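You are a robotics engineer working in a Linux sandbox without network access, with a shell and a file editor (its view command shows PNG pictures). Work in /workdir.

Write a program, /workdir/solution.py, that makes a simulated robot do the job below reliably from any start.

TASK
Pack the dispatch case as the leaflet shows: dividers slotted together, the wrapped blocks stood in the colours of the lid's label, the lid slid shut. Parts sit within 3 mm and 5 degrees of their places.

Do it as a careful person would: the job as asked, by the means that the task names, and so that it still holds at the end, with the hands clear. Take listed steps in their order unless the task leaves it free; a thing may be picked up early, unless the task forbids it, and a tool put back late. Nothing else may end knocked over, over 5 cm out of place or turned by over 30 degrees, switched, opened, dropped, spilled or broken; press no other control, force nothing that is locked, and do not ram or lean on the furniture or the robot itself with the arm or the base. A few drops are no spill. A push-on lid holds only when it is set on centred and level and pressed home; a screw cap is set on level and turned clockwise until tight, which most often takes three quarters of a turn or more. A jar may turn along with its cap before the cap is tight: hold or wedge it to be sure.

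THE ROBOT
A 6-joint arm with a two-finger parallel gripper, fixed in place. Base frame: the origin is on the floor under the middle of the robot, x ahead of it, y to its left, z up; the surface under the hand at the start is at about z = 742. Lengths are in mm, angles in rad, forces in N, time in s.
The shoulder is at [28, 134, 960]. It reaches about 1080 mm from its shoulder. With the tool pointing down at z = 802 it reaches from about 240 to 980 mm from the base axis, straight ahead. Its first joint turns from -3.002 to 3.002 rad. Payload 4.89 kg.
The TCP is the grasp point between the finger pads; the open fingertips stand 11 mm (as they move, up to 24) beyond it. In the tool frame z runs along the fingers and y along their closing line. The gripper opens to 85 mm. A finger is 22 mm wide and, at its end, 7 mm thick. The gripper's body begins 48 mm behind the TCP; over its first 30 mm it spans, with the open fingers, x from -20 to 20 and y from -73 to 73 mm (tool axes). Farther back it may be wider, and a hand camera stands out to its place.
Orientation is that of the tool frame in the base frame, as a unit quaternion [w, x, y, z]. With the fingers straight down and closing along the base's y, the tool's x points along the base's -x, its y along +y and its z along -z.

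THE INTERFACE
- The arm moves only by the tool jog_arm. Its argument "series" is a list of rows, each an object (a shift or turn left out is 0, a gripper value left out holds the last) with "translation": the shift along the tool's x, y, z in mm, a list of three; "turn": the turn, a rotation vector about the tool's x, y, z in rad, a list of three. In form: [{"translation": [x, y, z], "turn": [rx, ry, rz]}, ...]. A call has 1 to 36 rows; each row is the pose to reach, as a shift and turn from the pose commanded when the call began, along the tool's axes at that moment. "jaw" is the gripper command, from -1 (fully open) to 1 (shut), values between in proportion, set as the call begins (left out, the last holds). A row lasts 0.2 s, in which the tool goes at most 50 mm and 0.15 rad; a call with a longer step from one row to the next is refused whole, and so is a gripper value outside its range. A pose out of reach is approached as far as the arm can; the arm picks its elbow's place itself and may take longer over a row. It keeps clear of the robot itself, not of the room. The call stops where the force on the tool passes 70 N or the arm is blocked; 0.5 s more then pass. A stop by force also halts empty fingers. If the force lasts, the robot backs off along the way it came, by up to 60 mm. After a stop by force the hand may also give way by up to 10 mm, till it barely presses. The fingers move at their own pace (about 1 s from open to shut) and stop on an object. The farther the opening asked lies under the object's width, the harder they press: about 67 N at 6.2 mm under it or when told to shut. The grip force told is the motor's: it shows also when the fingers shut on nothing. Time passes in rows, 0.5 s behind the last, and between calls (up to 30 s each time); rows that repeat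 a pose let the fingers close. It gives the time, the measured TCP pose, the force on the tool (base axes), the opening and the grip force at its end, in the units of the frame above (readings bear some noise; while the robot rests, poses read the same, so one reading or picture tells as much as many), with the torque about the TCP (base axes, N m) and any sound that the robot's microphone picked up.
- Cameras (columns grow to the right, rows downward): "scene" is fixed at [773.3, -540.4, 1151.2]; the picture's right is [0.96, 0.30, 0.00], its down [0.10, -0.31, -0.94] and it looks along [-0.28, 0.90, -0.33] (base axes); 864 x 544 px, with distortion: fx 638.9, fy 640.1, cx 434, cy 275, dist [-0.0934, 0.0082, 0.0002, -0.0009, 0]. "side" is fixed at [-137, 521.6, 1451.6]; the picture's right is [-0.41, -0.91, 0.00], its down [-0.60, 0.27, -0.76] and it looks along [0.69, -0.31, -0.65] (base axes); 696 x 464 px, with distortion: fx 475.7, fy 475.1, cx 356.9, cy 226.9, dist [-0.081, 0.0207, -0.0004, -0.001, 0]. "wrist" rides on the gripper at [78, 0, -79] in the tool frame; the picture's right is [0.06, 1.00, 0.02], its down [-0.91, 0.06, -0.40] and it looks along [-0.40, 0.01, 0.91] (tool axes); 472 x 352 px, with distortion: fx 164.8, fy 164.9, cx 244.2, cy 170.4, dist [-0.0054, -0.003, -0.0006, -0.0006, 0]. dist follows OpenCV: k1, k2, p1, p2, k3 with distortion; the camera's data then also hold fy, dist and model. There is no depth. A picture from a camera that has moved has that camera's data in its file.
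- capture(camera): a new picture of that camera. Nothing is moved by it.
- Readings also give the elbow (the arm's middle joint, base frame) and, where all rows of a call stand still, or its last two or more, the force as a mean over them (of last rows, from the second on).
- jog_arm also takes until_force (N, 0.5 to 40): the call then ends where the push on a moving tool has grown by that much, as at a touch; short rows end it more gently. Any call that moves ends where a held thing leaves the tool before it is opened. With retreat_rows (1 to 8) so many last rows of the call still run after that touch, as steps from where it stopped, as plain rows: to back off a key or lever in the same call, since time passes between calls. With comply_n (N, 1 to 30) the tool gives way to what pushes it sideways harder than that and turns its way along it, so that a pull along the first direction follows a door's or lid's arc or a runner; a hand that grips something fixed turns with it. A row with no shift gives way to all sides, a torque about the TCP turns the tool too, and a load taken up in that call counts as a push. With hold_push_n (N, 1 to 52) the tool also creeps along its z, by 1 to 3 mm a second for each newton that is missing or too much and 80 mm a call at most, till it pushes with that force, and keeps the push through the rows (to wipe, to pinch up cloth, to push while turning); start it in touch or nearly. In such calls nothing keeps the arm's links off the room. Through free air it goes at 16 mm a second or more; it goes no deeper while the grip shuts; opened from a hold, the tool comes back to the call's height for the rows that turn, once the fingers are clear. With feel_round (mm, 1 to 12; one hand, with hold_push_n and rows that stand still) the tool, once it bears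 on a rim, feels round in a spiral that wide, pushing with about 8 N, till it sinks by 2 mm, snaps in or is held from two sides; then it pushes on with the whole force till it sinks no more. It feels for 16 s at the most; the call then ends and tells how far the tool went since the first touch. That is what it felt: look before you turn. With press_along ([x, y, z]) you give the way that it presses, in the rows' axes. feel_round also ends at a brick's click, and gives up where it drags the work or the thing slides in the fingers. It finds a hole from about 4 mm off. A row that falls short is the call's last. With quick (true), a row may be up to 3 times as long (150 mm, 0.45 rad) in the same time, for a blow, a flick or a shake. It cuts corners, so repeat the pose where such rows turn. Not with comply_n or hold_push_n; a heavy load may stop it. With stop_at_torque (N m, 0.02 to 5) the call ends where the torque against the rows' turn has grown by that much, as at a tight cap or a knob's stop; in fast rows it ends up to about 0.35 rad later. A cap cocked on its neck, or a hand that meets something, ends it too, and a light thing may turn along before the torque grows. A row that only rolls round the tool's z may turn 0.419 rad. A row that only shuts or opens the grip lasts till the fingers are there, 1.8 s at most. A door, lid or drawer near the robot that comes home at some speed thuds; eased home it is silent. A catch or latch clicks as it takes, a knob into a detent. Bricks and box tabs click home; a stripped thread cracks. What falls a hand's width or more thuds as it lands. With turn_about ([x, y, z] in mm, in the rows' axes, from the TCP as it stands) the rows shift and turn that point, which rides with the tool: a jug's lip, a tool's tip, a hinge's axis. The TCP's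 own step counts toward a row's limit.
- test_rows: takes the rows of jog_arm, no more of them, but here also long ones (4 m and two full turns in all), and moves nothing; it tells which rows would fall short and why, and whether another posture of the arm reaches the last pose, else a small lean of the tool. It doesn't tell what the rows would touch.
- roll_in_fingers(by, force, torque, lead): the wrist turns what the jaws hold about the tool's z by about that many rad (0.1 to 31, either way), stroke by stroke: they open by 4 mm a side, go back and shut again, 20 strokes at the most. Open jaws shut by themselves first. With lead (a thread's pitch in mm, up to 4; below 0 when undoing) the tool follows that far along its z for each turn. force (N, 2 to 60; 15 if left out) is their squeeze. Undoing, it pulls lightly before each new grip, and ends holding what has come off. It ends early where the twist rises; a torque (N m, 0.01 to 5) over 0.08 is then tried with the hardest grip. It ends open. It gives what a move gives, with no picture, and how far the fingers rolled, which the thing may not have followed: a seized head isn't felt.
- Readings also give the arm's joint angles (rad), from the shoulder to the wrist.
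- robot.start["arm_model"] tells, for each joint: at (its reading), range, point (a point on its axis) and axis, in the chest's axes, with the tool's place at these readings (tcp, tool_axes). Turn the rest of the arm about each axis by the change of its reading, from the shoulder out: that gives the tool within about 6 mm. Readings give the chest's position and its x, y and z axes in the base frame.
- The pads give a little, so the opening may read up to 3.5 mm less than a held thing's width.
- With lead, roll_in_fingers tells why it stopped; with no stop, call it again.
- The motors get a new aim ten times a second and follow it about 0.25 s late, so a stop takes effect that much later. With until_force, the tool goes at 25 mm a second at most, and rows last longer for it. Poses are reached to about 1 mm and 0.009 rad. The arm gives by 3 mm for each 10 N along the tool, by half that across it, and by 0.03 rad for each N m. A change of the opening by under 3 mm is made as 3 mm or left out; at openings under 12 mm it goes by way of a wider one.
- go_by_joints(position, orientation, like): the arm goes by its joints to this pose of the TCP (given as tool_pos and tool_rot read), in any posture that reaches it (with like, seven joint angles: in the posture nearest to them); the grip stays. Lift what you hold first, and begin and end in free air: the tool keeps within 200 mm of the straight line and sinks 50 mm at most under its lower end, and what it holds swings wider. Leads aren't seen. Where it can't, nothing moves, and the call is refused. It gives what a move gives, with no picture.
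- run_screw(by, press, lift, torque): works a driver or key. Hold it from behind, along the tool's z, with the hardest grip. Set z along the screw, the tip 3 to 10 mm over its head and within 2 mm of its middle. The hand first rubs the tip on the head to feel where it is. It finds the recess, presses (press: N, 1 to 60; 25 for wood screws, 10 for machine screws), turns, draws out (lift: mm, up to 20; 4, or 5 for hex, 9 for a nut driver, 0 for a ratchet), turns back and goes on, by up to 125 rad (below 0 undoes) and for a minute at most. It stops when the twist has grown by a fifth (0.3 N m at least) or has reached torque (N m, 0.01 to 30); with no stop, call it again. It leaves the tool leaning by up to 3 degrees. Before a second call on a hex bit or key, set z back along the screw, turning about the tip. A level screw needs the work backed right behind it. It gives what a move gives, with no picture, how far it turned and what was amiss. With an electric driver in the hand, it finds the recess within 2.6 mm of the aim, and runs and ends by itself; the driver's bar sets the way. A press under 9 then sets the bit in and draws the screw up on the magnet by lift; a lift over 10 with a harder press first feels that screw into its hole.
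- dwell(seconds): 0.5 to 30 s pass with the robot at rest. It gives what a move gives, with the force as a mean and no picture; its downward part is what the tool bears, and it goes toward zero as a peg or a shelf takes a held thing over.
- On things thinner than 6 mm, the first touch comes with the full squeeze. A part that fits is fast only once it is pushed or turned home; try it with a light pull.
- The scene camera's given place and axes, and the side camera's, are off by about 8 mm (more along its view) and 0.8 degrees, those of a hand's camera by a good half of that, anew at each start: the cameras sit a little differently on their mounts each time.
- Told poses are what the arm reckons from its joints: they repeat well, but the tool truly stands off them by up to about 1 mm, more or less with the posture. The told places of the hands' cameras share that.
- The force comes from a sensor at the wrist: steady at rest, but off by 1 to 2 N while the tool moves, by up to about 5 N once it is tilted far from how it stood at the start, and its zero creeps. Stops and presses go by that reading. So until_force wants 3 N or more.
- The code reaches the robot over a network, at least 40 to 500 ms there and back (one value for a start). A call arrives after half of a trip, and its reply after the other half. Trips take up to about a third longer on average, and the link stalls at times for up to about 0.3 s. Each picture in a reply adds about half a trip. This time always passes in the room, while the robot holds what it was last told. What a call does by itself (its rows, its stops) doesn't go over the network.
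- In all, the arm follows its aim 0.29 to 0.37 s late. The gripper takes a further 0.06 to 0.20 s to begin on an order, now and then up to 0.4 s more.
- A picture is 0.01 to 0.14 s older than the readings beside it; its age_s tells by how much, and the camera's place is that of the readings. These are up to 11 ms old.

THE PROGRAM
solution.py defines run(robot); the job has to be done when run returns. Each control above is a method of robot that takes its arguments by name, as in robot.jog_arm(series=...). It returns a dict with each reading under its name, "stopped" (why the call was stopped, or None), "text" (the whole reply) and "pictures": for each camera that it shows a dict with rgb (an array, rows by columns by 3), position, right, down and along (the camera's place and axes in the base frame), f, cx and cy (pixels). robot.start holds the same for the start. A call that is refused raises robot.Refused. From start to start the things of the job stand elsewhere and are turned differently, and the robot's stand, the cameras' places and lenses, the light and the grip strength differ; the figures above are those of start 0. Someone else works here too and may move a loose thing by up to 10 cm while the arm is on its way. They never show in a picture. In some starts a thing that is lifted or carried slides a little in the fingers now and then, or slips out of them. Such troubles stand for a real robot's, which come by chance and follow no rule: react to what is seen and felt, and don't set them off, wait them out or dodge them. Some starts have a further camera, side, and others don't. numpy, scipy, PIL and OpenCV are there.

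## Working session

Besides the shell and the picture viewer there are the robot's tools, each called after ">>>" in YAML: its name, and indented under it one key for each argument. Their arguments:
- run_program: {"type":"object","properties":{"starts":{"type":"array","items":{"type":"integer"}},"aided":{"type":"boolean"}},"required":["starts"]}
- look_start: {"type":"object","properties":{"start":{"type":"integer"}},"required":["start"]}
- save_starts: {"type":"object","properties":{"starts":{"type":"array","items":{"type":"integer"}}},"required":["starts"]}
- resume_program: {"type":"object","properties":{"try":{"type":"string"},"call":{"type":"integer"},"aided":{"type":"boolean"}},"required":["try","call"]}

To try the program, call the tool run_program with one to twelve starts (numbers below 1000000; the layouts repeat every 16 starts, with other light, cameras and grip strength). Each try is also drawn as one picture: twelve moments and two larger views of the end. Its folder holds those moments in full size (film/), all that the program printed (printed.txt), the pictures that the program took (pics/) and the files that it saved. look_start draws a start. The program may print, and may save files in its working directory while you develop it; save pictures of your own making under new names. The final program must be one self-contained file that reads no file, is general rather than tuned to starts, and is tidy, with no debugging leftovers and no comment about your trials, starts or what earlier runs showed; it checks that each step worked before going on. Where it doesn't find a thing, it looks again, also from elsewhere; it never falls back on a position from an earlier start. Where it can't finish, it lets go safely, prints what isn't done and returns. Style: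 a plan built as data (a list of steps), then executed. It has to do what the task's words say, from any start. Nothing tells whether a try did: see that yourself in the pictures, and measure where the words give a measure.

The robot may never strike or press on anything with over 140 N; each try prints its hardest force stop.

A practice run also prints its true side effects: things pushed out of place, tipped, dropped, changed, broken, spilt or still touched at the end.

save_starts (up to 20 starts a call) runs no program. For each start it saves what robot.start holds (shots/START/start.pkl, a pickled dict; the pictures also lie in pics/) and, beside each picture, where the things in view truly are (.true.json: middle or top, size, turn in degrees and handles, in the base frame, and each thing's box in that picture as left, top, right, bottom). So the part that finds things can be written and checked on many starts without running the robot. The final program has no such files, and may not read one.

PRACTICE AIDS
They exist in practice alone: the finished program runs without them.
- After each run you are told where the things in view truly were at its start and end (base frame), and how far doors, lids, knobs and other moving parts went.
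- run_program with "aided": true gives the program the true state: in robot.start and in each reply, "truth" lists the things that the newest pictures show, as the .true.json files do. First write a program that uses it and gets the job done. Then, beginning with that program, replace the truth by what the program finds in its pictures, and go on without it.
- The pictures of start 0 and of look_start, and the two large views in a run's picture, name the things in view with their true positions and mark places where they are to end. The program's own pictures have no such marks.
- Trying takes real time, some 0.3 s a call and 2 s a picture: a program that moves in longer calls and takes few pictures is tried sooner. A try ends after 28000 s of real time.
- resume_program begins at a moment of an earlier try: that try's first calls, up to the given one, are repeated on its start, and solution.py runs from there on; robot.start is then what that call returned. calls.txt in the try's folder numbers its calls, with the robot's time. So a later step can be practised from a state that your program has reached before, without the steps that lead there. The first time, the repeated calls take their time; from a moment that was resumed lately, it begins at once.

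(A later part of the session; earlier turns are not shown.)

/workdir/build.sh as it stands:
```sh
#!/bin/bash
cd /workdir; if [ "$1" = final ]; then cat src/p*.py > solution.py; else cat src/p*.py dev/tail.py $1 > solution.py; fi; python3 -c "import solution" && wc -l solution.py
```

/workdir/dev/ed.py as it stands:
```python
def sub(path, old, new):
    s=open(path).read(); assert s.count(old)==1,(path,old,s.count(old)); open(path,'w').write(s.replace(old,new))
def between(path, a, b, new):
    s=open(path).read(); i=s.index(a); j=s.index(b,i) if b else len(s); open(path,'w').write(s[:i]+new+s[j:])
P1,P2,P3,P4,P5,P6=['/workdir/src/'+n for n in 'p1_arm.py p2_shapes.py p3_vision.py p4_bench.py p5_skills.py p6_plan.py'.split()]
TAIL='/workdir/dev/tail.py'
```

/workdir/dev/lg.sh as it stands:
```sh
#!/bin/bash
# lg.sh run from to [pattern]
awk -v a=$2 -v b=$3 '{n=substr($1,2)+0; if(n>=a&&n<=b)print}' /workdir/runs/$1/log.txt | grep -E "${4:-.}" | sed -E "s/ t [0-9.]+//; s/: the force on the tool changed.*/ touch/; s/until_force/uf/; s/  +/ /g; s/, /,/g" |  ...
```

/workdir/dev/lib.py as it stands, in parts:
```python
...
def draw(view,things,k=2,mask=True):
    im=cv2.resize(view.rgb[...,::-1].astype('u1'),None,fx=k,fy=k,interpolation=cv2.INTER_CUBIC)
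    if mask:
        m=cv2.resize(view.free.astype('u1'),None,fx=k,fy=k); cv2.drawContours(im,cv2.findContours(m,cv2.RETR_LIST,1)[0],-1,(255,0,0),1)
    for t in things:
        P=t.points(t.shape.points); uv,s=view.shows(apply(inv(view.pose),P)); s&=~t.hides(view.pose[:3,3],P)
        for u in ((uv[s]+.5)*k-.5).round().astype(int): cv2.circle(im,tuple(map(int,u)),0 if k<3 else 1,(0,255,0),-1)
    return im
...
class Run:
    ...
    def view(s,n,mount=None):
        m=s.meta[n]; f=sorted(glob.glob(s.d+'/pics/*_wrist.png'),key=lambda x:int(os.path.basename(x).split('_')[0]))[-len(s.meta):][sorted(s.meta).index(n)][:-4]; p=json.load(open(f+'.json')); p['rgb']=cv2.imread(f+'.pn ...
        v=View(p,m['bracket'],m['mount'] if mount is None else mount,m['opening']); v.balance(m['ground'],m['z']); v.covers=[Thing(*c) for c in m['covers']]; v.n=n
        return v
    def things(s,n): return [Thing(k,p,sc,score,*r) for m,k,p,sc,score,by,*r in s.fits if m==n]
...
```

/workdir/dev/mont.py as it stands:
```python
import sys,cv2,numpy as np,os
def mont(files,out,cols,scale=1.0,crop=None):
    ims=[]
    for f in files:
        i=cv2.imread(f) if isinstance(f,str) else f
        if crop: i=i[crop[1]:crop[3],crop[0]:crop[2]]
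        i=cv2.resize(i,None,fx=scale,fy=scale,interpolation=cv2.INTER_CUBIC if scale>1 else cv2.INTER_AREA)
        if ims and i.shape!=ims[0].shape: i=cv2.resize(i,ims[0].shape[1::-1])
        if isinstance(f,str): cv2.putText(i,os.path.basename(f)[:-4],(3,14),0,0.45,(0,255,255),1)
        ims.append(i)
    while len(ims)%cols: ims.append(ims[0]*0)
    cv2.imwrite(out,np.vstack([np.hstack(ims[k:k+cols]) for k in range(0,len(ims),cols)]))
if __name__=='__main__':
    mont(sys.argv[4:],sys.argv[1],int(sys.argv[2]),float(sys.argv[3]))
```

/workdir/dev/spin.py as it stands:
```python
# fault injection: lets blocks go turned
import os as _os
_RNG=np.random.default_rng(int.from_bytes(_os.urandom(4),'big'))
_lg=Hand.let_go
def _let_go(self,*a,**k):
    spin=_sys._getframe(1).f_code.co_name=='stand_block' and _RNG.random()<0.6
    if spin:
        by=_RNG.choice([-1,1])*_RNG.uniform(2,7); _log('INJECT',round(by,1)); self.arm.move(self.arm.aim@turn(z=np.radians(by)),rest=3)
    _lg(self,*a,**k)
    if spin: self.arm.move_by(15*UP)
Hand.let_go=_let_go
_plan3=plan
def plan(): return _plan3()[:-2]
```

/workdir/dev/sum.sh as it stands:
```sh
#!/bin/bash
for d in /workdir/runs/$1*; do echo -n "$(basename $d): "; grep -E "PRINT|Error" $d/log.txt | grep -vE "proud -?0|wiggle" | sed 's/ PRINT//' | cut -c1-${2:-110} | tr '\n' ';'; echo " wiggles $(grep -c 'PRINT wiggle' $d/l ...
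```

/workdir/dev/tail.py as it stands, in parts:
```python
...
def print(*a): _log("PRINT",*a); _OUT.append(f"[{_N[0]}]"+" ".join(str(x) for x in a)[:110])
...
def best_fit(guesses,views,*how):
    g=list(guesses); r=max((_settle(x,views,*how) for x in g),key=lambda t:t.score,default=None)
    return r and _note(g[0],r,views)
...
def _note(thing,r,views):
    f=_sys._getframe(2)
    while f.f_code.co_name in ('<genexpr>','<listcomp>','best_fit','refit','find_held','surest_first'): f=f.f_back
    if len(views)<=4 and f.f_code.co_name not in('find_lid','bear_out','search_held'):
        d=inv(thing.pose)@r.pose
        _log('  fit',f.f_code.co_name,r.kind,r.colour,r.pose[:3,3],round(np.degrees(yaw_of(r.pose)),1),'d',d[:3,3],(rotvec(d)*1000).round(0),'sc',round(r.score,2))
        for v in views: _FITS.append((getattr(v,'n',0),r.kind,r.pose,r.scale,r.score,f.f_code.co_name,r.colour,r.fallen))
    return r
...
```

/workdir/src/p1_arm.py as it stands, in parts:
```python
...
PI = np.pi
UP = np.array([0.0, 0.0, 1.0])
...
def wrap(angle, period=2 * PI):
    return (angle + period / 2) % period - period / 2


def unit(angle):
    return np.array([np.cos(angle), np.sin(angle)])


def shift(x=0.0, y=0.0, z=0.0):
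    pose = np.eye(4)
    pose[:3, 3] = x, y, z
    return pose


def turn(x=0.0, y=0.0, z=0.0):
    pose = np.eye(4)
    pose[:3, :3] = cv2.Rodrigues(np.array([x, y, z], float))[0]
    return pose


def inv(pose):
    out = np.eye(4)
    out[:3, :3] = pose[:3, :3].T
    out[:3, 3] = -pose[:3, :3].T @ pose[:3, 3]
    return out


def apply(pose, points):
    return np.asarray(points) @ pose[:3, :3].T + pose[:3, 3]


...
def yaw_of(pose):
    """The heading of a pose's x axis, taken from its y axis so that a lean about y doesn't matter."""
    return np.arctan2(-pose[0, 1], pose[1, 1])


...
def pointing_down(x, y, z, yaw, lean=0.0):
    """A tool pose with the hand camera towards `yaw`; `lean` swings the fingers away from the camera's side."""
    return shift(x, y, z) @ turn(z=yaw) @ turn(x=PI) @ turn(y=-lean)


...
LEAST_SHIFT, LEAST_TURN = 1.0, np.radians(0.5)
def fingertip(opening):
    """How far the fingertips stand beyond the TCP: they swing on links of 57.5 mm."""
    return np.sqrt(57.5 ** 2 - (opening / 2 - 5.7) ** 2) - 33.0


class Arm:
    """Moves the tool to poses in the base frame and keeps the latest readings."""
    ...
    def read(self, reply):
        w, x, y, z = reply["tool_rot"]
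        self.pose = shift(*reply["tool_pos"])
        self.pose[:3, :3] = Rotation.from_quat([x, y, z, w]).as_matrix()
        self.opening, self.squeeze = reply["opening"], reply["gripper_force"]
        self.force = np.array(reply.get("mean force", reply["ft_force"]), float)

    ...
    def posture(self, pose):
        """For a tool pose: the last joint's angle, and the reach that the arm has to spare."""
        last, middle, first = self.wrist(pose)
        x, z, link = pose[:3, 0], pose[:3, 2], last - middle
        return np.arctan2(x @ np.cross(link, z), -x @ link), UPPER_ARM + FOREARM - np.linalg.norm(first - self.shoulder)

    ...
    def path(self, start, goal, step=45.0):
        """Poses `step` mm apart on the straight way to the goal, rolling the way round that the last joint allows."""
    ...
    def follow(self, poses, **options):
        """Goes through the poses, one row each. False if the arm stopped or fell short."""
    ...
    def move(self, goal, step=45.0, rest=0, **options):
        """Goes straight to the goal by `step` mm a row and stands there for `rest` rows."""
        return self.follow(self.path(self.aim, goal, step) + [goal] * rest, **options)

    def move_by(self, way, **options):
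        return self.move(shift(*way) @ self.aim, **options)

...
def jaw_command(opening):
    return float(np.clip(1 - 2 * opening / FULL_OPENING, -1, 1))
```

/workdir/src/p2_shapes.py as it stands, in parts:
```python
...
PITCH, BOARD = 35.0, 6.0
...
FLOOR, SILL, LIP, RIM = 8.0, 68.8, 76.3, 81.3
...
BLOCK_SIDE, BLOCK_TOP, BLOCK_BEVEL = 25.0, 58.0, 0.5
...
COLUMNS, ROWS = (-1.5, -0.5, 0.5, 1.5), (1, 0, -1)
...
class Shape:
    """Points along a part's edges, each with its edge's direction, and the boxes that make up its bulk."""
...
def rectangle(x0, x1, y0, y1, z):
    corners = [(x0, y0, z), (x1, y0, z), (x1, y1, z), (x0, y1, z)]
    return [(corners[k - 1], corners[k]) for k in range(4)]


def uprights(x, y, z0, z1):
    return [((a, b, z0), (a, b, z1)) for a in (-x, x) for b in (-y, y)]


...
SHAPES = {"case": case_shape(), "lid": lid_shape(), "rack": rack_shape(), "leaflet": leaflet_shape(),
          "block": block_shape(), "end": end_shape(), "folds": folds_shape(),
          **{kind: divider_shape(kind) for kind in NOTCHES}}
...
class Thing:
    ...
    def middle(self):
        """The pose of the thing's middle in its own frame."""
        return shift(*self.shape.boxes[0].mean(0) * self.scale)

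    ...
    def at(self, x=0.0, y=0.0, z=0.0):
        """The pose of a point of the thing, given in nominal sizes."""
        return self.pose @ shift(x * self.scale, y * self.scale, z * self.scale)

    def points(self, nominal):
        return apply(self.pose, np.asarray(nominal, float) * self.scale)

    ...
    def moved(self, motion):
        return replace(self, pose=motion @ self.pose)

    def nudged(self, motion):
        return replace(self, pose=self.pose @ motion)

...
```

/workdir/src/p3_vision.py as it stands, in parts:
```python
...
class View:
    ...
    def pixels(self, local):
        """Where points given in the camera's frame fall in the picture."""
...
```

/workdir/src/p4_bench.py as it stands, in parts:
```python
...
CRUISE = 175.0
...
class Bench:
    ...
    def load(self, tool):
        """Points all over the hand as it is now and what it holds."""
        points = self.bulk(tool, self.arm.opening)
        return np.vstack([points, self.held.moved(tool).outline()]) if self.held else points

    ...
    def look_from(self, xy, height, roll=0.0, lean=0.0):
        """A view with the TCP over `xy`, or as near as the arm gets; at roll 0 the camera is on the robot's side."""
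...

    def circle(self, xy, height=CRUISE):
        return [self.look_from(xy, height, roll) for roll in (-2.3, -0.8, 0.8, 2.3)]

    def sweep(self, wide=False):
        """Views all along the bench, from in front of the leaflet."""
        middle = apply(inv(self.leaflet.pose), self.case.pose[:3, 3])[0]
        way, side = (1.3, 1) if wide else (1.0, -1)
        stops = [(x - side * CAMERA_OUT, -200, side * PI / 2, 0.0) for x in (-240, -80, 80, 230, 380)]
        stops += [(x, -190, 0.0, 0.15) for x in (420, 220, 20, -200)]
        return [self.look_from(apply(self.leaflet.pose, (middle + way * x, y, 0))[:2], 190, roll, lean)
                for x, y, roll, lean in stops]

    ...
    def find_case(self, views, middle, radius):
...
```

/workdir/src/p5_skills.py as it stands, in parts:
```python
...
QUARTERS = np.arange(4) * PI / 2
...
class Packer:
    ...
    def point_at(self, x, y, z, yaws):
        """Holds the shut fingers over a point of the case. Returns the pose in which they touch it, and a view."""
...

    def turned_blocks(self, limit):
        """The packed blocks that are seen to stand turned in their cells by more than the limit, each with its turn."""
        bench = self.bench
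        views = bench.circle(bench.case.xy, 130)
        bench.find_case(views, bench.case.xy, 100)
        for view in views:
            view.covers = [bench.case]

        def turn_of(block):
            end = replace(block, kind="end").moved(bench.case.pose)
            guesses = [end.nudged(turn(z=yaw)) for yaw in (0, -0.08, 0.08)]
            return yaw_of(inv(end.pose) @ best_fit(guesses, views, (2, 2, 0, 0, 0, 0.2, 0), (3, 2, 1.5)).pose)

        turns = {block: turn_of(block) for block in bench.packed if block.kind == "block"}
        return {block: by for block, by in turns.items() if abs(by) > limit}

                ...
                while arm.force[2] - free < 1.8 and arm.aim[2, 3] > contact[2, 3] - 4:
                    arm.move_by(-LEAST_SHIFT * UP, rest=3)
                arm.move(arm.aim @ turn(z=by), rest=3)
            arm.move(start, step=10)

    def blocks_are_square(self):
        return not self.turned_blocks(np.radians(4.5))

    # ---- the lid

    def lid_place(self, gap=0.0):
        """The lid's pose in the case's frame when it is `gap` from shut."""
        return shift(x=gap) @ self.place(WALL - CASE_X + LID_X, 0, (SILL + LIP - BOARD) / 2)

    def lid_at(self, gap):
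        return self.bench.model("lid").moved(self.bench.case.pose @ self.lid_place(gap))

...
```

>>> run_program:
  starts: [3016,3135,2068,3101]
  aided: true

```text
start 3016: the program ran to its end; ended at 1257 s after 731 calls; force stops 0; side effects: none; picture: runs/043_start3016/film.png
truly, at the start (base frame, mm): dispatch case middle [575.0, 199.0, 776.0], turned -79.0 degrees; long divider middle [577.0, 419.0, 756.0], turned -88.0 degrees; long divider middle [613.0, 420.0, 756.0], turned -88.0 degrees; short divider middle [469.0, 415.0, 756.0], turned -88.0 degrees; short divider middle [505.0, 416.0, 756.0], turned -88.0 degrees; short divider middle [541.0, 418.0, 756.0], turned -88.0 degrees; copper wrapped block middle [556.0, -70.0, 765.0], turned 5.0 degrees; silver wrapped block middle [602.0, 23.0, 765.0], turned -61.0 degrees; dark wrapped block middle [652.0, 53.0, 765.0], turned 88.0 degrees; silver wrapped block middle [505.0, -88.0, 765.0], turned -123.0 degrees; dark wrapped block middle [444.0, 1.0, 765.0], turned -84.0 degrees; copper wrapped block middle [461.0, 47.0, 765.0], turned -2.0 degrees; copper wrapped block middle [696.0, -78.0, 765.0], turned 142.0 degrees; dark wrapped block middle [533.0, 23.0, 765.0], turned -87.0 degrees; silver wrapped block middle [408.0, -60.0, 765.0], turned -39.0 degrees; dark wrapped block middle [392.0, -204.0, 765.0], turned -35.0 degrees
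truly, at the end (base frame, mm): dispatch case middle [576.0, 199.0, 776.0], turned -79.0 degrees; long divider middle [594.0, 203.0, 760.0], turned 101.0 degrees; long divider middle [559.0, 196.0, 760.0], turned 101.0 degrees; short divider middle [584.0, 164.0, 760.0], turned -169.0 degrees; short divider middle [570.0, 234.0, 760.0], turned -169.0 degrees; short divider middle [577.0, 199.0, 760.0], turned -169.0 degrees; copper wrapped block middle [580.0, 181.0, 772.0], turned 100.0 degrees; silver wrapped block middle [623.0, 153.0, 772.0], turned -77.0 degrees; dark wrapped block middle [615.0, 188.0, 772.0], turned 102.0 degrees; silver wrapped block middle [608.0, 223.0, 772.0], turned -79.0 degrees; dark wrapped block middle [566.0, 253.0, 772.0], turned 103.0 degrees; copper wrapped block middle [574.0, 216.0, 772.0], turned 11.0 degrees; copper wrapped block middle [601.0, 258.0, 772.0], turned -169.0 degrees; dark wrapped block middle [587.0, 146.0, 772.0], turned -79.0 degrees; silver wrapped block middle [546.0, 175.0, 772.0], turned 13.0 degrees; dark wrapped block middle [538.0, 209.0, 772.0], turned 10.0 degrees
[731]The case is packed and shut. cpu 61

start 3135: the program ran to its end; ended at 1408 s after 793 calls; force stops 0; side effects: none; picture: runs/043_start3135/film.png
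truly, at the start (base frame, mm): dispatch case middle [170.0, 781.0, 779.0], turned 16.0 degrees; long divider middle [-14.0, 763.0, 759.0], turned -1.0 degrees; long divider middle [-14.0, 797.0, 759.0], turned -1.0 degrees; short divider middle [-15.0, 662.0, 759.0], turned -1.0 degrees; short divider middle [-15.0, 696.0, 759.0], turned -1.0 degrees; short divider middle [-1.0, 729.0, 759.0], turned -2.0 degrees; copper wrapped block middle [331.0, 780.0, 768.0], turned -78.0 degrees; silver wrapped block middle [346.0, 733.0, 768.0], turned -131.0 degrees; dark wrapped block middle [512.0, 835.0, 768.0], turned 84.0 degrees; silver wrapped block middle [578.0, 771.0, 768.0], turned -178.0 degrees; dark wrapped block middle [520.0, 610.0, 768.0], turned -27.0 degrees; copper wrapped block middle [362.0, 676.0, 768.0], turned 12.0 degrees; copper wrapped block middle [432.0, 687.0, 768.0], turned 75.0 degrees; dark wrapped block middle [386.0, 803.0, 768.0], turned -133.0 degrees; silver wrapped block middle [578.0, 677.0, 768.0], turned -136.0 degrees; dark wrapped block middle [279.0, 681.0, 768.0], turned -53.0 degrees
truly, at the end (base frame, mm): dispatch case middle [170.0, 782.0, 779.0], turned 16.0 degrees; long divider middle [174.0, 766.0, 763.0], turned 16.0 degrees; long divider middle [165.0, 798.0, 763.0], turned 15.0 degrees; short divider middle [202.0, 791.0, 763.0], turned 106.0 degrees; short divider middle [170.0, 783.0, 763.0], turned 106.0 degrees; short divider middle [138.0, 773.0, 763.0], turned 106.0 degrees; copper wrapped block middle [186.0, 788.0, 775.0], turned -75.0 degrees; silver wrapped block middle [144.0, 811.0, 775.0], turned -74.0 degrees; dark wrapped block middle [164.0, 747.0, 775.0], turned 106.0 degrees; silver wrapped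 block middle [196.0, 755.0, 775.0], turned -164.0 degrees; dark wrapped block middle [218.0, 795.0, 775.0], turned 14.0 degrees; copper wrapped block middle [154.0, 778.0, 775.0], turned 106.0 degrees; copper wrapped block middle [112.0, 801.0, 775.0], turned 106.0 degrees; dark wrapped block middle [176.0, 820.0, 775.0], turned -74.0 degrees; silver wrapped block middle [130.0, 736.0, 775.0], turned -74.0 degrees; dark wrapped block middle [121.0, 768.0, 775.0], turned -73.0 degrees
[793]The case is packed and shut. cpu 53

start 2068: the program ran to its end; ended at 1331 s after 750 calls; force stops 0; side effects: none; picture: runs/043_start2068/film.png
truly, at the start (base frame, mm): dispatch case middle [239.0, 636.0, 786.0], turned 176.0 degrees; long divider middle [31.0, 610.0, 766.0], turned 177.0 degrees; long divider middle [35.0, 680.0, 766.0], turned -3.0 degrees; short divider middle [28.0, 540.0, 766.0], turned -3.0 degrees; short divider middle [30.0, 575.0, 766.0], turned -3.0 degrees; short divider middle [33.0, 645.0, 766.0], turned 177.0 degrees; copper wrapped block middle [582.0, 522.0, 774.0], turned 69.0 degrees; silver wrapped block middle [488.0, 615.0, 774.0], turned -58.0 degrees; dark wrapped block middle [367.0, 693.0, 774.0], turned 150.0 degrees; silver wrapped block middle [334.0, 549.0, 774.0], turned 159.0 degrees; dark wrapped block middle [514.0, 665.0, 774.0], turned -107.0 degrees; copper wrapped block middle [473.0, 408.0, 774.0], turned 71.0 degrees; copper wrapped block middle [450.0, 696.0, 774.0], turned 75.0 degrees; dark wrapped block middle [503.0, 486.0, 774.0], turned 75.0 degrees; silver wrapped block middle [530.0, 733.0, 774.0], turned 89.0 degrees; dark wrapped block middle [604.0, 572.0, 774.0], turned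 -173.0 degrees
truly, at the end (base frame, mm): dispatch case middle [239.0, 636.0, 786.0], turned 176.0 degrees; long divider middle [238.0, 619.0, 769.0], turned 176.0 degrees; long divider middle [241.0, 653.0, 769.0], turned -4.0 degrees; short divider middle [239.0, 636.0, 769.0], turned 86.0 degrees; short divider middle [274.0, 633.0, 769.0], turned 86.0 degrees; short divider middle [204.0, 638.0, 769.0], turned -94.0 degrees; copper wrapped block middle [291.0, 596.0, 782.0], turned 87.0 degrees; silver wrapped block middle [185.0, 606.0, 782.0], turned -1.0 degrees; dark wrapped block middle [292.0, 633.0, 782.0], turned 91.0 degrees; silver wrapped block middle [224.0, 672.0, 782.0], turned -97.0 degrees; dark wrapped block middle [259.0, 669.0, 782.0], turned -92.0 degrees; copper wrapped block middle [189.0, 675.0, 782.0], turned 176.0 degrees; copper wrapped block middle [222.0, 637.0, 782.0], turned 82.0 degrees; dark wrapped block middle [220.0, 602.0, 782.0], turned 89.0 degrees; silver wrapped block middle [295.0, 666.0, 782.0], turned 83.0 degrees; dark wrapped block middle [187.0, 639.0, 782.0], turned -179.0 degrees
[750]The case is packed and shut. cpu 49

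start 3101: the program ran to its end; ended at 1666 s after 803 calls; force stops 0; side effects: none; picture: runs/043_start3101/film.png
truly, at the start (base frame, mm): dispatch case middle [229.0, 773.0, 776.0], turned -1.0 degrees; long divider middle [0.0, 638.0, 756.0], turned 2.0 degrees; long divider middle [-1.0, 672.0, 756.0], turned 2.0 degrees; short divider middle [-2.0, 707.0, 756.0], turned 2.0 degrees; short divider middle [-4.0, 775.0, 756.0], turned 2.0 degrees; short divider middle [-3.0, 741.0, 756.0], turned 2.0 degrees; copper wrapped block middle [441.0, 746.0, 764.0], turned 128.0 degrees; silver wrapped block middle [419.0, 797.0, 764.0], turned 151.0 degrees; dark wrapped block middle [500.0, 584.0, 764.0], turned -64.0 degrees; silver wrapped block middle [376.0, 723.0, 764.0], turned 14.0 degrees; dark wrapped block middle [466.0, 667.0, 764.0], turned 35.0 degrees; copper wrapped block middle [429.0, 842.0, 764.0], turned 133.0 degrees; copper wrapped block middle [608.0, 606.0, 764.0], turned 89.0 degrees; dark wrapped block middle [519.0, 856.0, 764.0], turned 53.0 degrees; silver wrapped block middle [338.0, 616.0, 764.0], turned 77.0 degrees; dark wrapped block middle [523.0, 679.0, 764.0], turned -20.0 degrees
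truly, at the end (base frame, mm): dispatch case middle [232.0, 774.0, 776.0], turned 1.0 degrees; long divider middle [231.0, 757.0, 760.0], turned 1.0 degrees; long divider middle [231.0, 792.0, 760.0], turned 1.0 degrees; short divider middle [197.0, 774.0, 760.0], turned 91.0 degrees; short divider middle [266.0, 775.0, 760.0], turned 91.0 degrees; short divider middle [231.0, 774.0, 760.0], turned 91.0 degrees; copper wrapped block middle [215.0, 774.0, 772.0], turned -179.0 degrees; silver wrapped block middle [180.0, 740.0, 772.0], turned -179.0 degrees; dark wrapped block middle [283.0, 775.0, 772.0], turned 1.0 degrees; silver wrapped block middle [250.0, 741.0, 772.0], turned 90.0 degrees; dark wrapped block middle [248.0, 809.0, 772.0], turned 91.0 degrees; copper wrapped block middle [249.0, 773.0, 772.0], turned -179.0 degrees; copper wrapped block middle [180.0, 808.0, 772.0], turned -179.0 degrees; dark wrapped block middle [215.0, 741.0, 772.0], turned 90.0 degrees; silver wrapped block middle [282.0, 809.0, 772.0], turned 91.0 degrees; dark wrapped block middle [180.0, 773.0, 772.0], turned -89.0 degrees
[803]The case is packed and shut. cpu 55
```

```bash
cd /workdir && dev/sum.sh 043 100; cat > dev/endfits.py <<'EOF'
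import sys,re,glob,numpy as np
for d in sorted(glob.glob(f'/workdir/runs/{sys.argv[1]}*')):
    out={}
    for l in open(d+'/log.txt'):
        if ' end ' in l and ' fit ' in l:
            m=re.findall(r'\[([^\[\]]*)\]',l); out.setdefault(m[0],[]).append((np.degrees(float(m[-1].split()[-1])/1000),np.hypot(*[float(x) for x in m[-2].split()][:2]),float(l.split()[-1])))
    for n,v in out.items(): print(d.split('start')[-1],n,' '.join('%4.1f'%a[0] for a in v),'| d',' '.join('%.1f'%x for x in sorted(a[1] for a in v)[-3:]),'sc',min(a[2] for a in v))
EOF
python3 dev/endfits.py 043; python3 dev/yaws2.py 043; dev/lg.sh 043_start2068 600 760 "square_blocks" 100 | awk '{print $1,$(NF-5)}' | tr '\n' ' '
```

```text
043_start2068: [37] proud -1.1;[750] The case is packed and shut.; wiggles 0
043_start3016: [662] square the blocks in their cells: the check failed;[731] The case is packed and shut.; wiggles 0
043_start3101: [803] The case is packed and shut.; wiggles 0
043_start3135: [793] The case is packed and shut.; wiggles 0
2068 659 -3.1  1.3  3.4  3.3  4.0  4.4 -5.4  6.9 -5.0  1.4 -4.7 -0.0 | d 1.3 1.4 2.7 sc 0.6
2068 750  0.6  0.3  3.3  2.5  1.4  1.4 -3.8  4.4 -3.8  1.0 -3.0  0.6 | d 1.5 2.0 2.9 sc 0.61
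3016 620 -0.2  0.5 -0.6  2.6  3.3  5.1 -1.4 -0.5  2.5 -4.9  1.8 -5.2 | d 1.4 1.5 1.9 sc 0.59
3016 662  0.4  0.3  0.6  1.0  2.8  4.8 -1.1  1.1  2.6 -1.9  2.0 -5.2 | d 1.2 1.5 1.5 sc 0.53
3016 689  0.1 -0.2 -0.3  0.8  4.2  4.9 -1.0 -0.4  2.2 -0.6  1.5 -4.4 | d 1.5 1.5 1.6 sc 0.58
3016 698  0.1  0.3 -1.4  1.0  4.3  5.0 -1.2  1.0  2.5 -1.4  1.5 -4.3 | d 1.4 1.5 1.5 sc 0.61
3016 731  0.5  0.3 -0.6  0.6  3.3 -0.1 -0.3  1.4  2.4 -1.3  1.6 -2.3 | d 1.4 1.5 1.6 sc 0.57
3101 746  0.1  6.6  6.6 -0.1  0.7  0.4 -0.1 -0.6 -3.2 -4.6 -4.0 -0.1 | d 1.1 1.3 1.5 sc 0.53
3101 803  0.3  0.5  0.0  0.2  0.2  0.3 -0.2  0.6  0.3 -0.6 -0.9  0.6 | d 1.2 1.4 1.6 sc 0.56
3135 712 -5.4 -0.2 -1.0  4.5  4.5  5.6  0.4  3.8  3.3 -1.6  5.3  4.0 | d 1.3 2.2 3.4 sc 0.59
3135 793  1.2 -0.2 -0.9  0.9  0.6  0.1 -0.4 -1.7  0.1 -0.9 -0.0 -0.0 | d 1.4 1.9 3.0 sc 0.54
043 2068 1.0 sq 2.1  0  .  4  4  5  . -5  6 -4  3 -5  0
043 3016 1.029 sq 3.9  0  0  1  2  3  0 -1  0  . -1  2  .
043 3101 0.985 sq 1.9  0  .  0  0  0  0  0  0  0 -1 -1  .
043 3135 0.964 sq 2.1  0  0  0  .  1  0 -1 -2  0  0  0  .
[662] F [663] [-0.05,0.11,0.42] [664] [-0.11,-0.06,0.38] [665] [-0.37,-0.32,1.87] [666] [-0.17,-0.52,2.59] [667] [-0.2,-0.47,1.74] [668] [-0.2,0.1,-0.7] [671] [220.2,602.4,837.5] [672] [-0.02,-0.4,0.15] [673] [-0.14,-0.42,0.1] [674] [-0.39,-0.69,1.8] [675] [-0.25,-0.65,1.98] [676] [-0.27,-0.34,2.99] [677] [-0.05,-0.55,3.28] [678] [-0.1,-0.1,-0.6] [681] [187.8,603.9,836.8] [682] [-0.14,-0.05,0.28] [683] [-0.16,-0.21,0.66] [684] [-0.37,-0.59,2.02] [685] [-0.25,-0.38,1.71] [686] [-0.4,-0.55,2.95] [687] [-0.09,-0.68,3.08] [688] [0.1,0.0,-0.7] [691] 4} [692] [0.0,-0.25,0.4] [693] [0.01,-0.27,0.75] [694] [-0.15,-0.57,2.41] [695] [-0.24,-0.49,1.58] [696] [0.1,0.3,-0.6] [699] 4} [700] [-0.07,-0.2,0.21] [701] [-0.08,-0.17,0.49] [702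] [-0.16,-0.29,1.16] [703] [-0.08,-0.22,1.82] [704] [-0.06,-0.07,2.54] [705] [-0.86,-0.82,3.46] [706] [-0.2,-0.2,-0.4] [709] [222.3,638.0,837.4] [710] [-0.06,-0.1,0.43] [711] [-0.21,-0.11,0.44] [712] [-0.39,-0.29,1.95] [713] [-0.42,-0.4,2.66] [714] [-0.55,-0.31,2.27] [715] [-0.2,-0.1,-0.5] [718] 4} [719] [-0.12,-0.12,0.29] [720] [-0.21,-0.16,0.75] [721] [-0.32,-0.4,2.16] [722] [-0.17,-0.09,1.56] [723] [0.0,-0.1,-0.8] [726] [289.8,668.1,837.5] [727] [-0.13,-0.18,0.25] [728] [-0.08,-0.15,0.34] [729] [-0.18,-0.44,1.59] [730] [-0.39,-0.71,2.54] [731] [-0.33,-0.12,1.84] [732] [-0.1,-0.1,-0.6] [735] [224.9,672.1,837.2] [736] [-0.04,0.08,0.28] [737] [-0.16,0.1,0.43] [738] [-0.33,-0.15,1.38] [739] [-0.23,-0.11,1.76] [740] [-0.38,-0.13,2.51] [741] [-0.14,-0.24,2.75] [742] [0.0,-0.3,-0.3] 
```

```bash
cd /workdir/dev && cat > t_yaw2.py <<'EOF'
from lib import *
from multiprocessing import Pool
x, top = BLOCK_SIDE / 2 - BLOCK_BEVEL, BLOCK_TOP - BLOCK_BEVEL; f=x-2
folds=[((-f, -y, top), (f, y, top)) for y in (-f, f)]; box=[((-x,-x,0),(x,x,top))]
VAR={'sq':SHAPES['end'],'sq+folds':Shape(rectangle(-x,x,-x,x,top)+folds,box,top),'sq+up':Shape(rectangle(-x,x,-x,x,top)+uprights(x,x,45,top),box,top)}
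def sets(name):
    R=Run(name); S,T=pickle.load(open(R.d+'/states.pkl','rb'))
    for n in sorted({m for m,k,*r in R.fits if k=='end'})[3::4]:
        yield name,n
def job(a):
    name,n=a; R=Run(name); S,T=pickle.load(open(R.d+'/states.pkl','rb'))
    ns=[m for m in sorted(R.meta) if m<=n][-4:]; V=[R.view(m) for m in ns]
    case=[t for t in R.things(n) if t.kind=='case'][0]; out=[]
    for v in V: v.covers=[case]
    ts=sum((T.get(m,[]) for m in ns),[])
    for row in ROWS:
        for col in COLUMNS:
            b=Thing('end',case.at(col*PITCH,row*PITCH,FLOOR),case.scale)
            t=[t for t in ts if 'block' in t['name'] and np.linalg.norm(b.xy-t['centre'][:2])<8]
            if not t: continue
            true=wrap(t[0]['yaw']-np.degrees(yaw_of(case.pose)),90); r=[]
            for k,sh in VAR.items():
                SHAPES['end']=sh
                s=best_fit([b.nudged(turn(z=y)) for y in (0,-.08,.08)],V,(2,2,0,0,0,0.2,0),(3,2,1.5)); r.append(np.degrees(yaw_of(inv(b.pose)@s.pose))-true)
            out.append((name[9:],n,col,row,t[0]['name'][:4],true,*r))
    return out
if __name__=='__main__':
  jobs=[a for d in sorted(glob.glob('/workdir/runs/043_*')) for a in sets(os.path.basename(d))]
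  res=sum(Pool(8).map(job,jobs),[])
  for c in ('dark','copp','silv'):
    E=np.array([r[6:] for r in res if r[4]==c]); print(c,len(E),np.sqrt((E**2).mean(0)),abs(E).max(0))
  for r in res:
    if max(map(abs,r[6:]))>2: print(r[:5],np.array(r[5:]))
EOF
python3 t_yaw2.py; python3 - <<'EOF'
from lib import *
R=Run('043_start2068'); ims=[]
for n in [m for m in sorted(R.meta) if m<=750][-4:]:
    v=R.view(n); th=[t for t in R.things(n) if t.kind=='end']; im=draw(v,th[4:5],4,False)
    c=v.pixels(apply(inv(v.pose),np.mean([t.points((0,0,58)) for t in th],0))); x,y=(c*4).astype(int)
    ims.append(cv2.convertScaleAbs(im[max(0,y-300):y+300,x-320:x+320],alpha=1.6))
mont(ims,'/workdir/dev/a.png',2)
EOF
```

```text
dark 44 [1.16 1.39 1.04] [3.4  3.83 2.65]
copp 33 [0.74 1.11 0.81] [2.94 2.18 3.32]
silv 33 [0.57 0.8  0.7 ] [1.32 1.63 1.52]
('2068', 659, -1.5, 1, 'copp') [-0.14 -2.94  2.18 -3.32]
('2068', 659, -1.5, 0, 'dark') [ 4.86 -0.93  1.36 -2.33]
('2068', 659, -0.5, -1, 'dark') [ 1.86 -0.43  2.44 -0.01]
('2068', 659, 1.5, -1, 'copp') [-0.14  0.12  2.05  0.11]
('2068', 750, -1.5, 0, 'dark') [ 4.83 -3.4   0.47 -2.65]
('3016', 662, -1.5, 0, 'dark') [1.84 0.92 2.76 0.19]
('3016', 662, 1.5, 0, 'dark') [-0.16  1.22  2.03  0.88]
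('3016', 689, -1.5, 0, 'dark') [1.81 2.45 3.15 1.04]
('3016', 698, 0.5, 1, 'dark') [ 0.85 -2.22 -0.01 -0.83]
('3016', 698, -1.5, 0, 'dark') [1.85 2.45 2.93 1.28]
('3135', 712, -1.5, 0, 'dark') [4.19 0.25 2.1  0.91]
('3135', 712, 1.5, 0, 'dark') [ 2.19  1.61  3.83 -0.75]
```

View /workdir/dev/a.png

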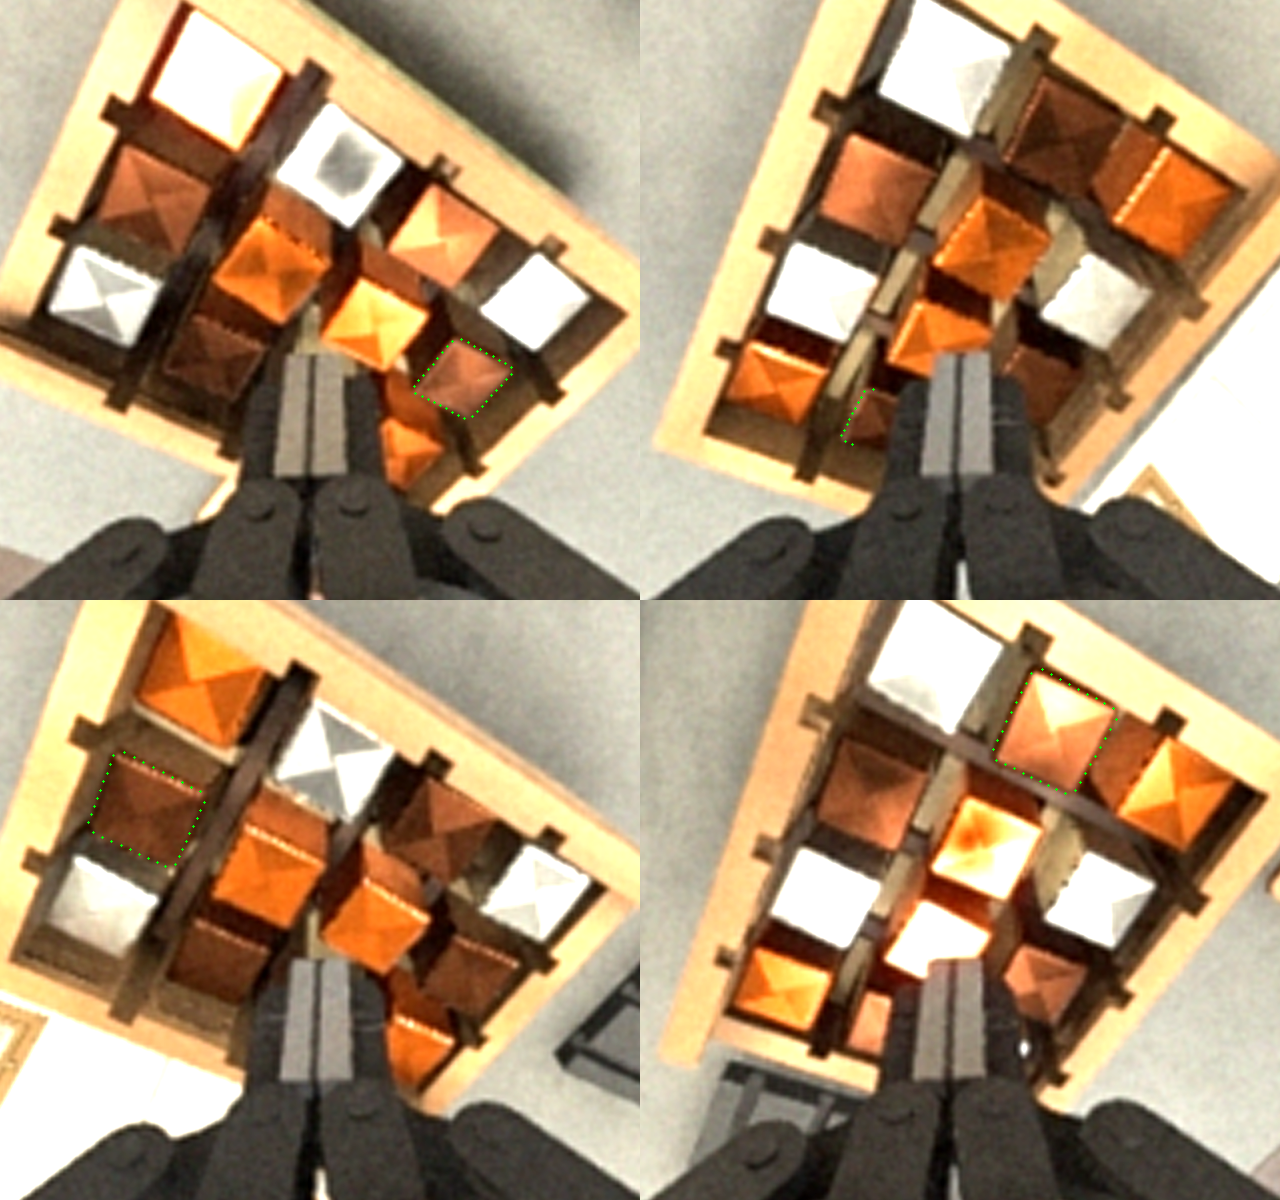

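```bash
cd /workdir && grep STOCK runs/043_start2068/log.txt | cut -c1-50; cat > dev/twisttest.py <<'EOF'

def truth(robot,xy):
    o=robot.capture(camera='wrist')
    ts=[t for t in o['truth'] if 'block' in t['name']]
    t=min(ts,key=lambda t:np.hypot(*(np.array(t['centre'][:2])-xy)))
    return np.array(t['centre'][:2]),int(wrap(t['yaw']-176,90))
def run(robot):
    arm=Arm.__new__(Arm); arm.robot=robot; arm.shoulder=np.array([28,134,960.]); arm.read(robot.dwell(seconds=.5)); arm.aim=arm.pose.copy()
    def pose(x,y,z,yaw):
        return min((pointing_down(x,y,z,np.radians(yaw)+k*PI/2) for k in (1,3)),key=lambda p:abs(arm.posture(p)[0]))
    for op,F,by,rows,side in [(0,1.8,4,1,0),(0,4,4,1,0),(10,1.8,4,1,0),(10,4,4,1,0),(0,1.8,4,8,0),(0,1.8,10,2,0),(0,1.8,4,1,1.5),(5,3,4,1,0)]:
      res=[]
      for X,Y in [(222,637),(220,602),(224,672),(259,669)]:
        z=835.4+fingertip(op)-fingertip(0)
        arm.move(pose(X,Y,z+32,176),jaw=jaw_command(op),rest=1)
        p,a=truth(robot,(X,Y)); s=-np.sign(a+.1)
        arm.move(pose(X,Y,z+2,176-s*by/2),step=4,rest=3); f0=arm.force[2]
        for k in range(7):
            arm.move_by(-UP,rest=3)
            if arm.force[2]-f0>F: break
        arm.follow([arm.aim@shift(x=side*k/rows)@turn(z=-np.radians(s*by)*k/rows) for k in list(range(1,rows+1))+[rows]*3]); f=arm.force[2]-f0
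        arm.move_by(32*UP,step=10); q,b=truth(robot,(X,Y))
        res.append('%.1fN %d>%d %.0f'%(f,a,b,np.linalg.norm(q-p)))
      print(op,F,by,rows,side,' | '.join(res))
EOF
cat src/p1_arm.py dev/twisttest.py > solution.py
```

```text
[32] STOCK 23.6 z 746.0 scale 1.0 mount [ 4.9  -0.
```

>>> resume_program:
  try: "043_start2068"
  call: 750
  aided: true

```text
start 2068: the program ran to its end; ended at 1938 s after 384 calls; force stops 0; side effects: the hand isn't clear of case body; picture: runs/044_start2068/film.png
truly, at the start (base frame, mm): dispatch case middle [239.0, 636.0, 786.0], turned 176.0 degrees; long divider middle [31.0, 610.0, 766.0], turned 177.0 degrees; long divider middle [35.0, 680.0, 766.0], turned -3.0 degrees; short divider middle [28.0, 540.0, 766.0], turned -3.0 degrees; short divider middle [30.0, 575.0, 766.0], turned -3.0 degrees; short divider middle [33.0, 645.0, 766.0], turned 177.0 degrees; copper wrapped block middle [582.0, 522.0, 774.0], turned 69.0 degrees; silver wrapped block middle [488.0, 615.0, 774.0], turned -58.0 degrees; dark wrapped block middle [367.0, 693.0, 774.0], turned 150.0 degrees; silver wrapped block middle [334.0, 549.0, 774.0], turned 159.0 degrees; dark wrapped block middle [514.0, 665.0, 774.0], turned -107.0 degrees; copper wrapped block middle [473.0, 408.0, 774.0], turned 71.0 degrees; copper wrapped block middle [450.0, 696.0, 774.0], turned 75.0 degrees; dark wrapped block middle [503.0, 486.0, 774.0], turned 75.0 degrees; silver wrapped block middle [530.0, 733.0, 774.0], turned 89.0 degrees; dark wrapped block middle [604.0, 572.0, 774.0], turned -173.0 degrees
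truly, at the end (base frame, mm): dispatch case middle [240.0, 637.0, 786.0], turned 176.0 degrees; long divider middle [238.0, 619.0, 769.0], turned 176.0 degrees; long divider middle [241.0, 654.0, 769.0], turned -4.0 degrees; short divider middle [240.0, 636.0, 769.0], turned 86.0 degrees; short divider middle [274.0, 634.0, 769.0], turned 86.0 degrees; short divider middle [205.0, 639.0, 769.0], turned -94.0 degrees; copper wrapped block middle [291.0, 596.0, 782.0], turned 87.0 degrees; silver wrapped block middle [185.0, 607.0, 782.0], turned -1.0 degrees; dark wrapped block middle [292.0, 633.0, 782.0], turned 91.0 degrees; silver wrapped block middle [226.0, 672.0, 781.0], turned -96.0 degrees; dark wrapped block middle [259.0, 671.0, 781.0], turned -98.0 degrees; copper wrapped block middle [189.0, 676.0, 782.0], turned 176.0 degrees; copper wrapped block middle [223.0, 638.0, 782.0], turned 89.0 degrees; dark wrapped block middle [221.0, 603.0, 781.0], turned 87.0 degrees; silver wrapped block middle [295.0, 667.0, 782.0], turned 83.0 degrees; dark wrapped block middle [187.0, 640.0, 782.0], turned -179.0 degrees
0 1.8 4 1 0 2.6N -4>-2 0 | 0.9N 3>3 0 | 1.2N -3>-2 0 | 3.0N 2>1 1
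0 4 4 1 0 4.1N -2>-1 0 | 4.4N 3>3 1 | 3.6N -2>-2 1 | 3.6N 1>0 0
10 1.8 4 1 0 1.4N -1>0 0 | 1.8N 3>1 0 | 2.8N -2>1 0 | 2.5N 0>0 0
10 4 4 1 0 4.1N 0>-2 1 | 4.7N 1>-2 0 | 1.8N 1>0 0 | 2.9N 0>-4 1
0 1.8 4 8 0 1.7N -2>-2 0 | 2.3N -2>0 0 | 2.9N 0>-1 0 | 3.0N -4>-3 0
0 1.8 10 2 0 3.2N -2>2 0 | 1.5N 0>-2 0 | 3.3N -1>1 0 | 1.0N -3>-2 0
0 1.8 4 1 1.5 2.8N 2>-1 0 | 3.6N -2>1 1 | 2.6N 1>-3 1 | 0.6N -2>0 0
5 3 4 1 0 4.6N -1>3 0 | 2.4N 1>1 0 | 2.2N -3>-2 0 | 3.2N 0>-4 0
```

```bash
cd /workdir && python3 - <<'EOF'
s=open('dev/twisttest.py').read()
a=s.index("[(0,1.8,4,1,0)"); b=s.index(":\n      res=[]")
s=s[:a]+"[(0,1.8,4,1,d) for d in [(0,1),(0,-1),(0,2),(0,-2),(1,0),(-1,0),(2,0),(-2,0),(1,1)]]"+s[b:]
s=s.replace("shift(x=side*k/rows)","shift(*side)").replace("arm.move_by(32*UP,step=10);","arm.move_by(32*UP,step=10,rest=1);")
open('dev/twisttest.py','w').write(s)
EOF
cat src/p1_arm.py dev/twisttest.py > solution.py
```

```text
(no output)
```

>>> resume_program:
  try: "043_start2068"
  call: 750
  aided: true

```text
start 2068: the program ran to its end; ended at 1993 s after 417 calls; force stops 0; side effects: the hand isn't clear of case body; picture: runs/045_start2068/film.png
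truly, at the start (base frame, mm): dispatch case middle [239.0, 636.0, 786.0], turned 176.0 degrees; long divider middle [31.0, 610.0, 766.0], turned 177.0 degrees; long divider middle [35.0, 680.0, 766.0], turned -3.0 degrees; short divider middle [28.0, 540.0, 766.0], turned -3.0 degrees; short divider middle [30.0, 575.0, 766.0], turned -3.0 degrees; short divider middle [33.0, 645.0, 766.0], turned 177.0 degrees; copper wrapped block middle [582.0, 522.0, 774.0], turned 69.0 degrees; silver wrapped block middle [488.0, 615.0, 774.0], turned -58.0 degrees; dark wrapped block middle [367.0, 693.0, 774.0], turned 150.0 degrees; silver wrapped block middle [334.0, 549.0, 774.0], turned 159.0 degrees; dark wrapped block middle [514.0, 665.0, 774.0], turned -107.0 degrees; copper wrapped block middle [473.0, 408.0, 774.0], turned 71.0 degrees; copper wrapped block middle [450.0, 696.0, 774.0], turned 75.0 degrees; dark wrapped block middle [503.0, 486.0, 774.0], turned 75.0 degrees; silver wrapped block middle [530.0, 733.0, 774.0], turned 89.0 degrees; dark wrapped block middle [604.0, 572.0, 774.0], turned -173.0 degrees
truly, at the end (base frame, mm): dispatch case middle [239.0, 636.0, 786.0], turned 176.0 degrees; long divider middle [238.0, 619.0, 769.0], turned 176.0 degrees; long divider middle [241.0, 654.0, 769.0], turned -4.0 degrees; short divider middle [240.0, 636.0, 769.0], turned 86.0 degrees; short divider middle [274.0, 634.0, 769.0], turned 86.0 degrees; short divider middle [205.0, 639.0, 769.0], turned -94.0 degrees; copper wrapped block middle [291.0, 596.0, 782.0], turned 86.0 degrees; silver wrapped block middle [185.0, 607.0, 782.0], turned -1.0 degrees; dark wrapped block middle [292.0, 633.0, 782.0], turned 91.0 degrees; silver wrapped block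 middle [226.0, 672.0, 781.0], turned -93.0 degrees; dark wrapped block middle [259.0, 671.0, 782.0], turned -96.0 degrees; copper wrapped block middle [189.0, 676.0, 782.0], turned 176.0 degrees; copper wrapped block middle [223.0, 638.0, 782.0], turned 85.0 degrees; dark wrapped block middle [222.0, 603.0, 781.0], turned 87.0 degrees; silver wrapped block middle [295.0, 667.0, 782.0], turned 83.0 degrees; dark wrapped block middle [187.0, 640.0, 782.0], turned -179.0 degrees
0 1.8 4 1 (0, 1) 2.5N -4>-1 0 | 0.8N 3>1 0 | 1.7N -3>-1 1 | 2.6N 2>1 1
0 1.8 4 1 (0, -1) 1.5N -1>1 1 | 1.1N 1>0 1 | 2.9N -1>2 1 | 2.5N 1>-2 1
0 1.8 4 1 (0, 2) 2.9N 1>-2 1 | 2.4N 0>-3 1 | 3.0N 2>-1 1 | 2.7N -2>2 1
0 1.8 4 1 (0, -2) 2.9N -2>1 1 | 1.6N -3>-2 1 | 3.4N -1>2 0 | 2.9N 2>0 1
0 1.8 4 1 (1, 0) 2.5N 1>-1 1 | 1.9N -2>0 0 | 2.4N 2>-1 1 | 1.7N 0>0 0
0 1.8 4 1 (-1, 0) 2.8N -1>2 1 | 1.5N 0>0 1 | 2.8N -1>3 1 | 2.2N 0>0 0
0 1.8 4 1 (2, 0) 3.2N 2>-1 1 | 2.3N 0>-3 1 | 1.4N 3>0 1 | 2.4N 0>-2 1
0 1.8 4 1 (-2, 0) 2.3N -1>3 2 | 2.3N -3>-1 1 | 1.7N 0>-2 1 | 1.5N -2>0 1
0 1.8 4 1 (1, 1) 3.8N 3>-1 2 | 2.4N -1>1 1 | 2.6N -2>1 1 | 2.7N 0>-2 1
```

```bash
cd /workdir && cat > dev/e13.py <<'EOF'
from ed import *
between(P4,'    def circle(self','    def sweep','''    def circle(self, xy, height=CRUISE, count=4):
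        return [self.look_from(xy, height, roll) for roll in np.linspace(-2.3, 2.3, count)]

''')
between(P5,'    def turned_blocks','    # ---- the lid','''    def misplaced_blocks(self, most_shift, most_turn):
        """The packed blocks that are seen to stand farther off their places than that, each with its offset."""
        bench = self.bench
        views = bench.circle(bench.case.xy, 125, 8)
        bench.find_case(views, bench.case.xy, 100)
        for view in views:
            view.covers = [bench.case]

        def offset(block):
            end = replace(block, kind="end").moved(bench.case.pose)
            guesses = [end.nudged(turn(z=yaw)) for yaw in (0, -0.08, 0.08)]
            return inv(end.pose) @ best_fit(guesses, views, (2, 2, 0, 0, 0, 0.2, 0), (3, 2, 1.5)).pose

        offsets = [(block, offset(block)) for block in bench.packed if block.kind == "block"]
        return [(block, off) for block, off in offsets
                if np.linalg.norm(off[:2, 3]) > most_shift or abs(yaw_of(off)) > most_turn]

    def ease_back(self, block, off):
        """Sets the fingertips lightly on a block, and turns it square while drawing it towards its cell's middle."""
        arm, (x, y) = self.arm, block.xy / block.scale
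        contact, _ = self.point_at(0.93 * x, y, FLOOR + BLOCK_TOP, QUARTERS[1::2])     # clear of the end walls
        start, way = arm.aim, -self.bench.case.pose[:3, :2] @ unit(np.arctan2(off[1, 3], off[0, 3]))
        if arm.move(shift(z=2) @ contact, step=3, rest=3, until_force=4):
            free = arm.force[2]
            for _ in range(6):
                arm.move_by(-LEAST_SHIFT * UP, rest=3)
                if arm.force[2] - free > 1.8:
                    break
            arm.move(shift(*1.5 * way) @ arm.aim @ turn(z=yaw_of(off)), rest=3)
        arm.move(start, step=10)

    def square_blocks(self):
        """Eases back the blocks that spun or bounced aside as they dropped into their cells."""
        for _ in range(3):
            misplaced = self.misplaced_blocks(2.3, np.radians(2.8))
            if not misplaced:
                break
            for block, off in misplaced:
                self.ease_back(block, off)

    def blocks_are_square(self):
        return not self.misplaced_blocks(3, np.radians(4.5))

''')
EOF
cd dev && python3 e13.py && cd .. && sed -i 's/if len(views)<=4 and/if len(views)<=8 and/' dev/tail.py && sed -i 's/self.arm.move(self.arm.aim@turn(z=np.radians(by)),rest=3)/self.arm.move(self.arm.aim@(turn(z=np.radians(by)) if abs(by)>3.5 else shift(*2*_RNG.choice([-1,1],2))),rest=3)/' dev/spin.py && ./build.sh dev/spin.py
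```

```text
2075 solution.py
```

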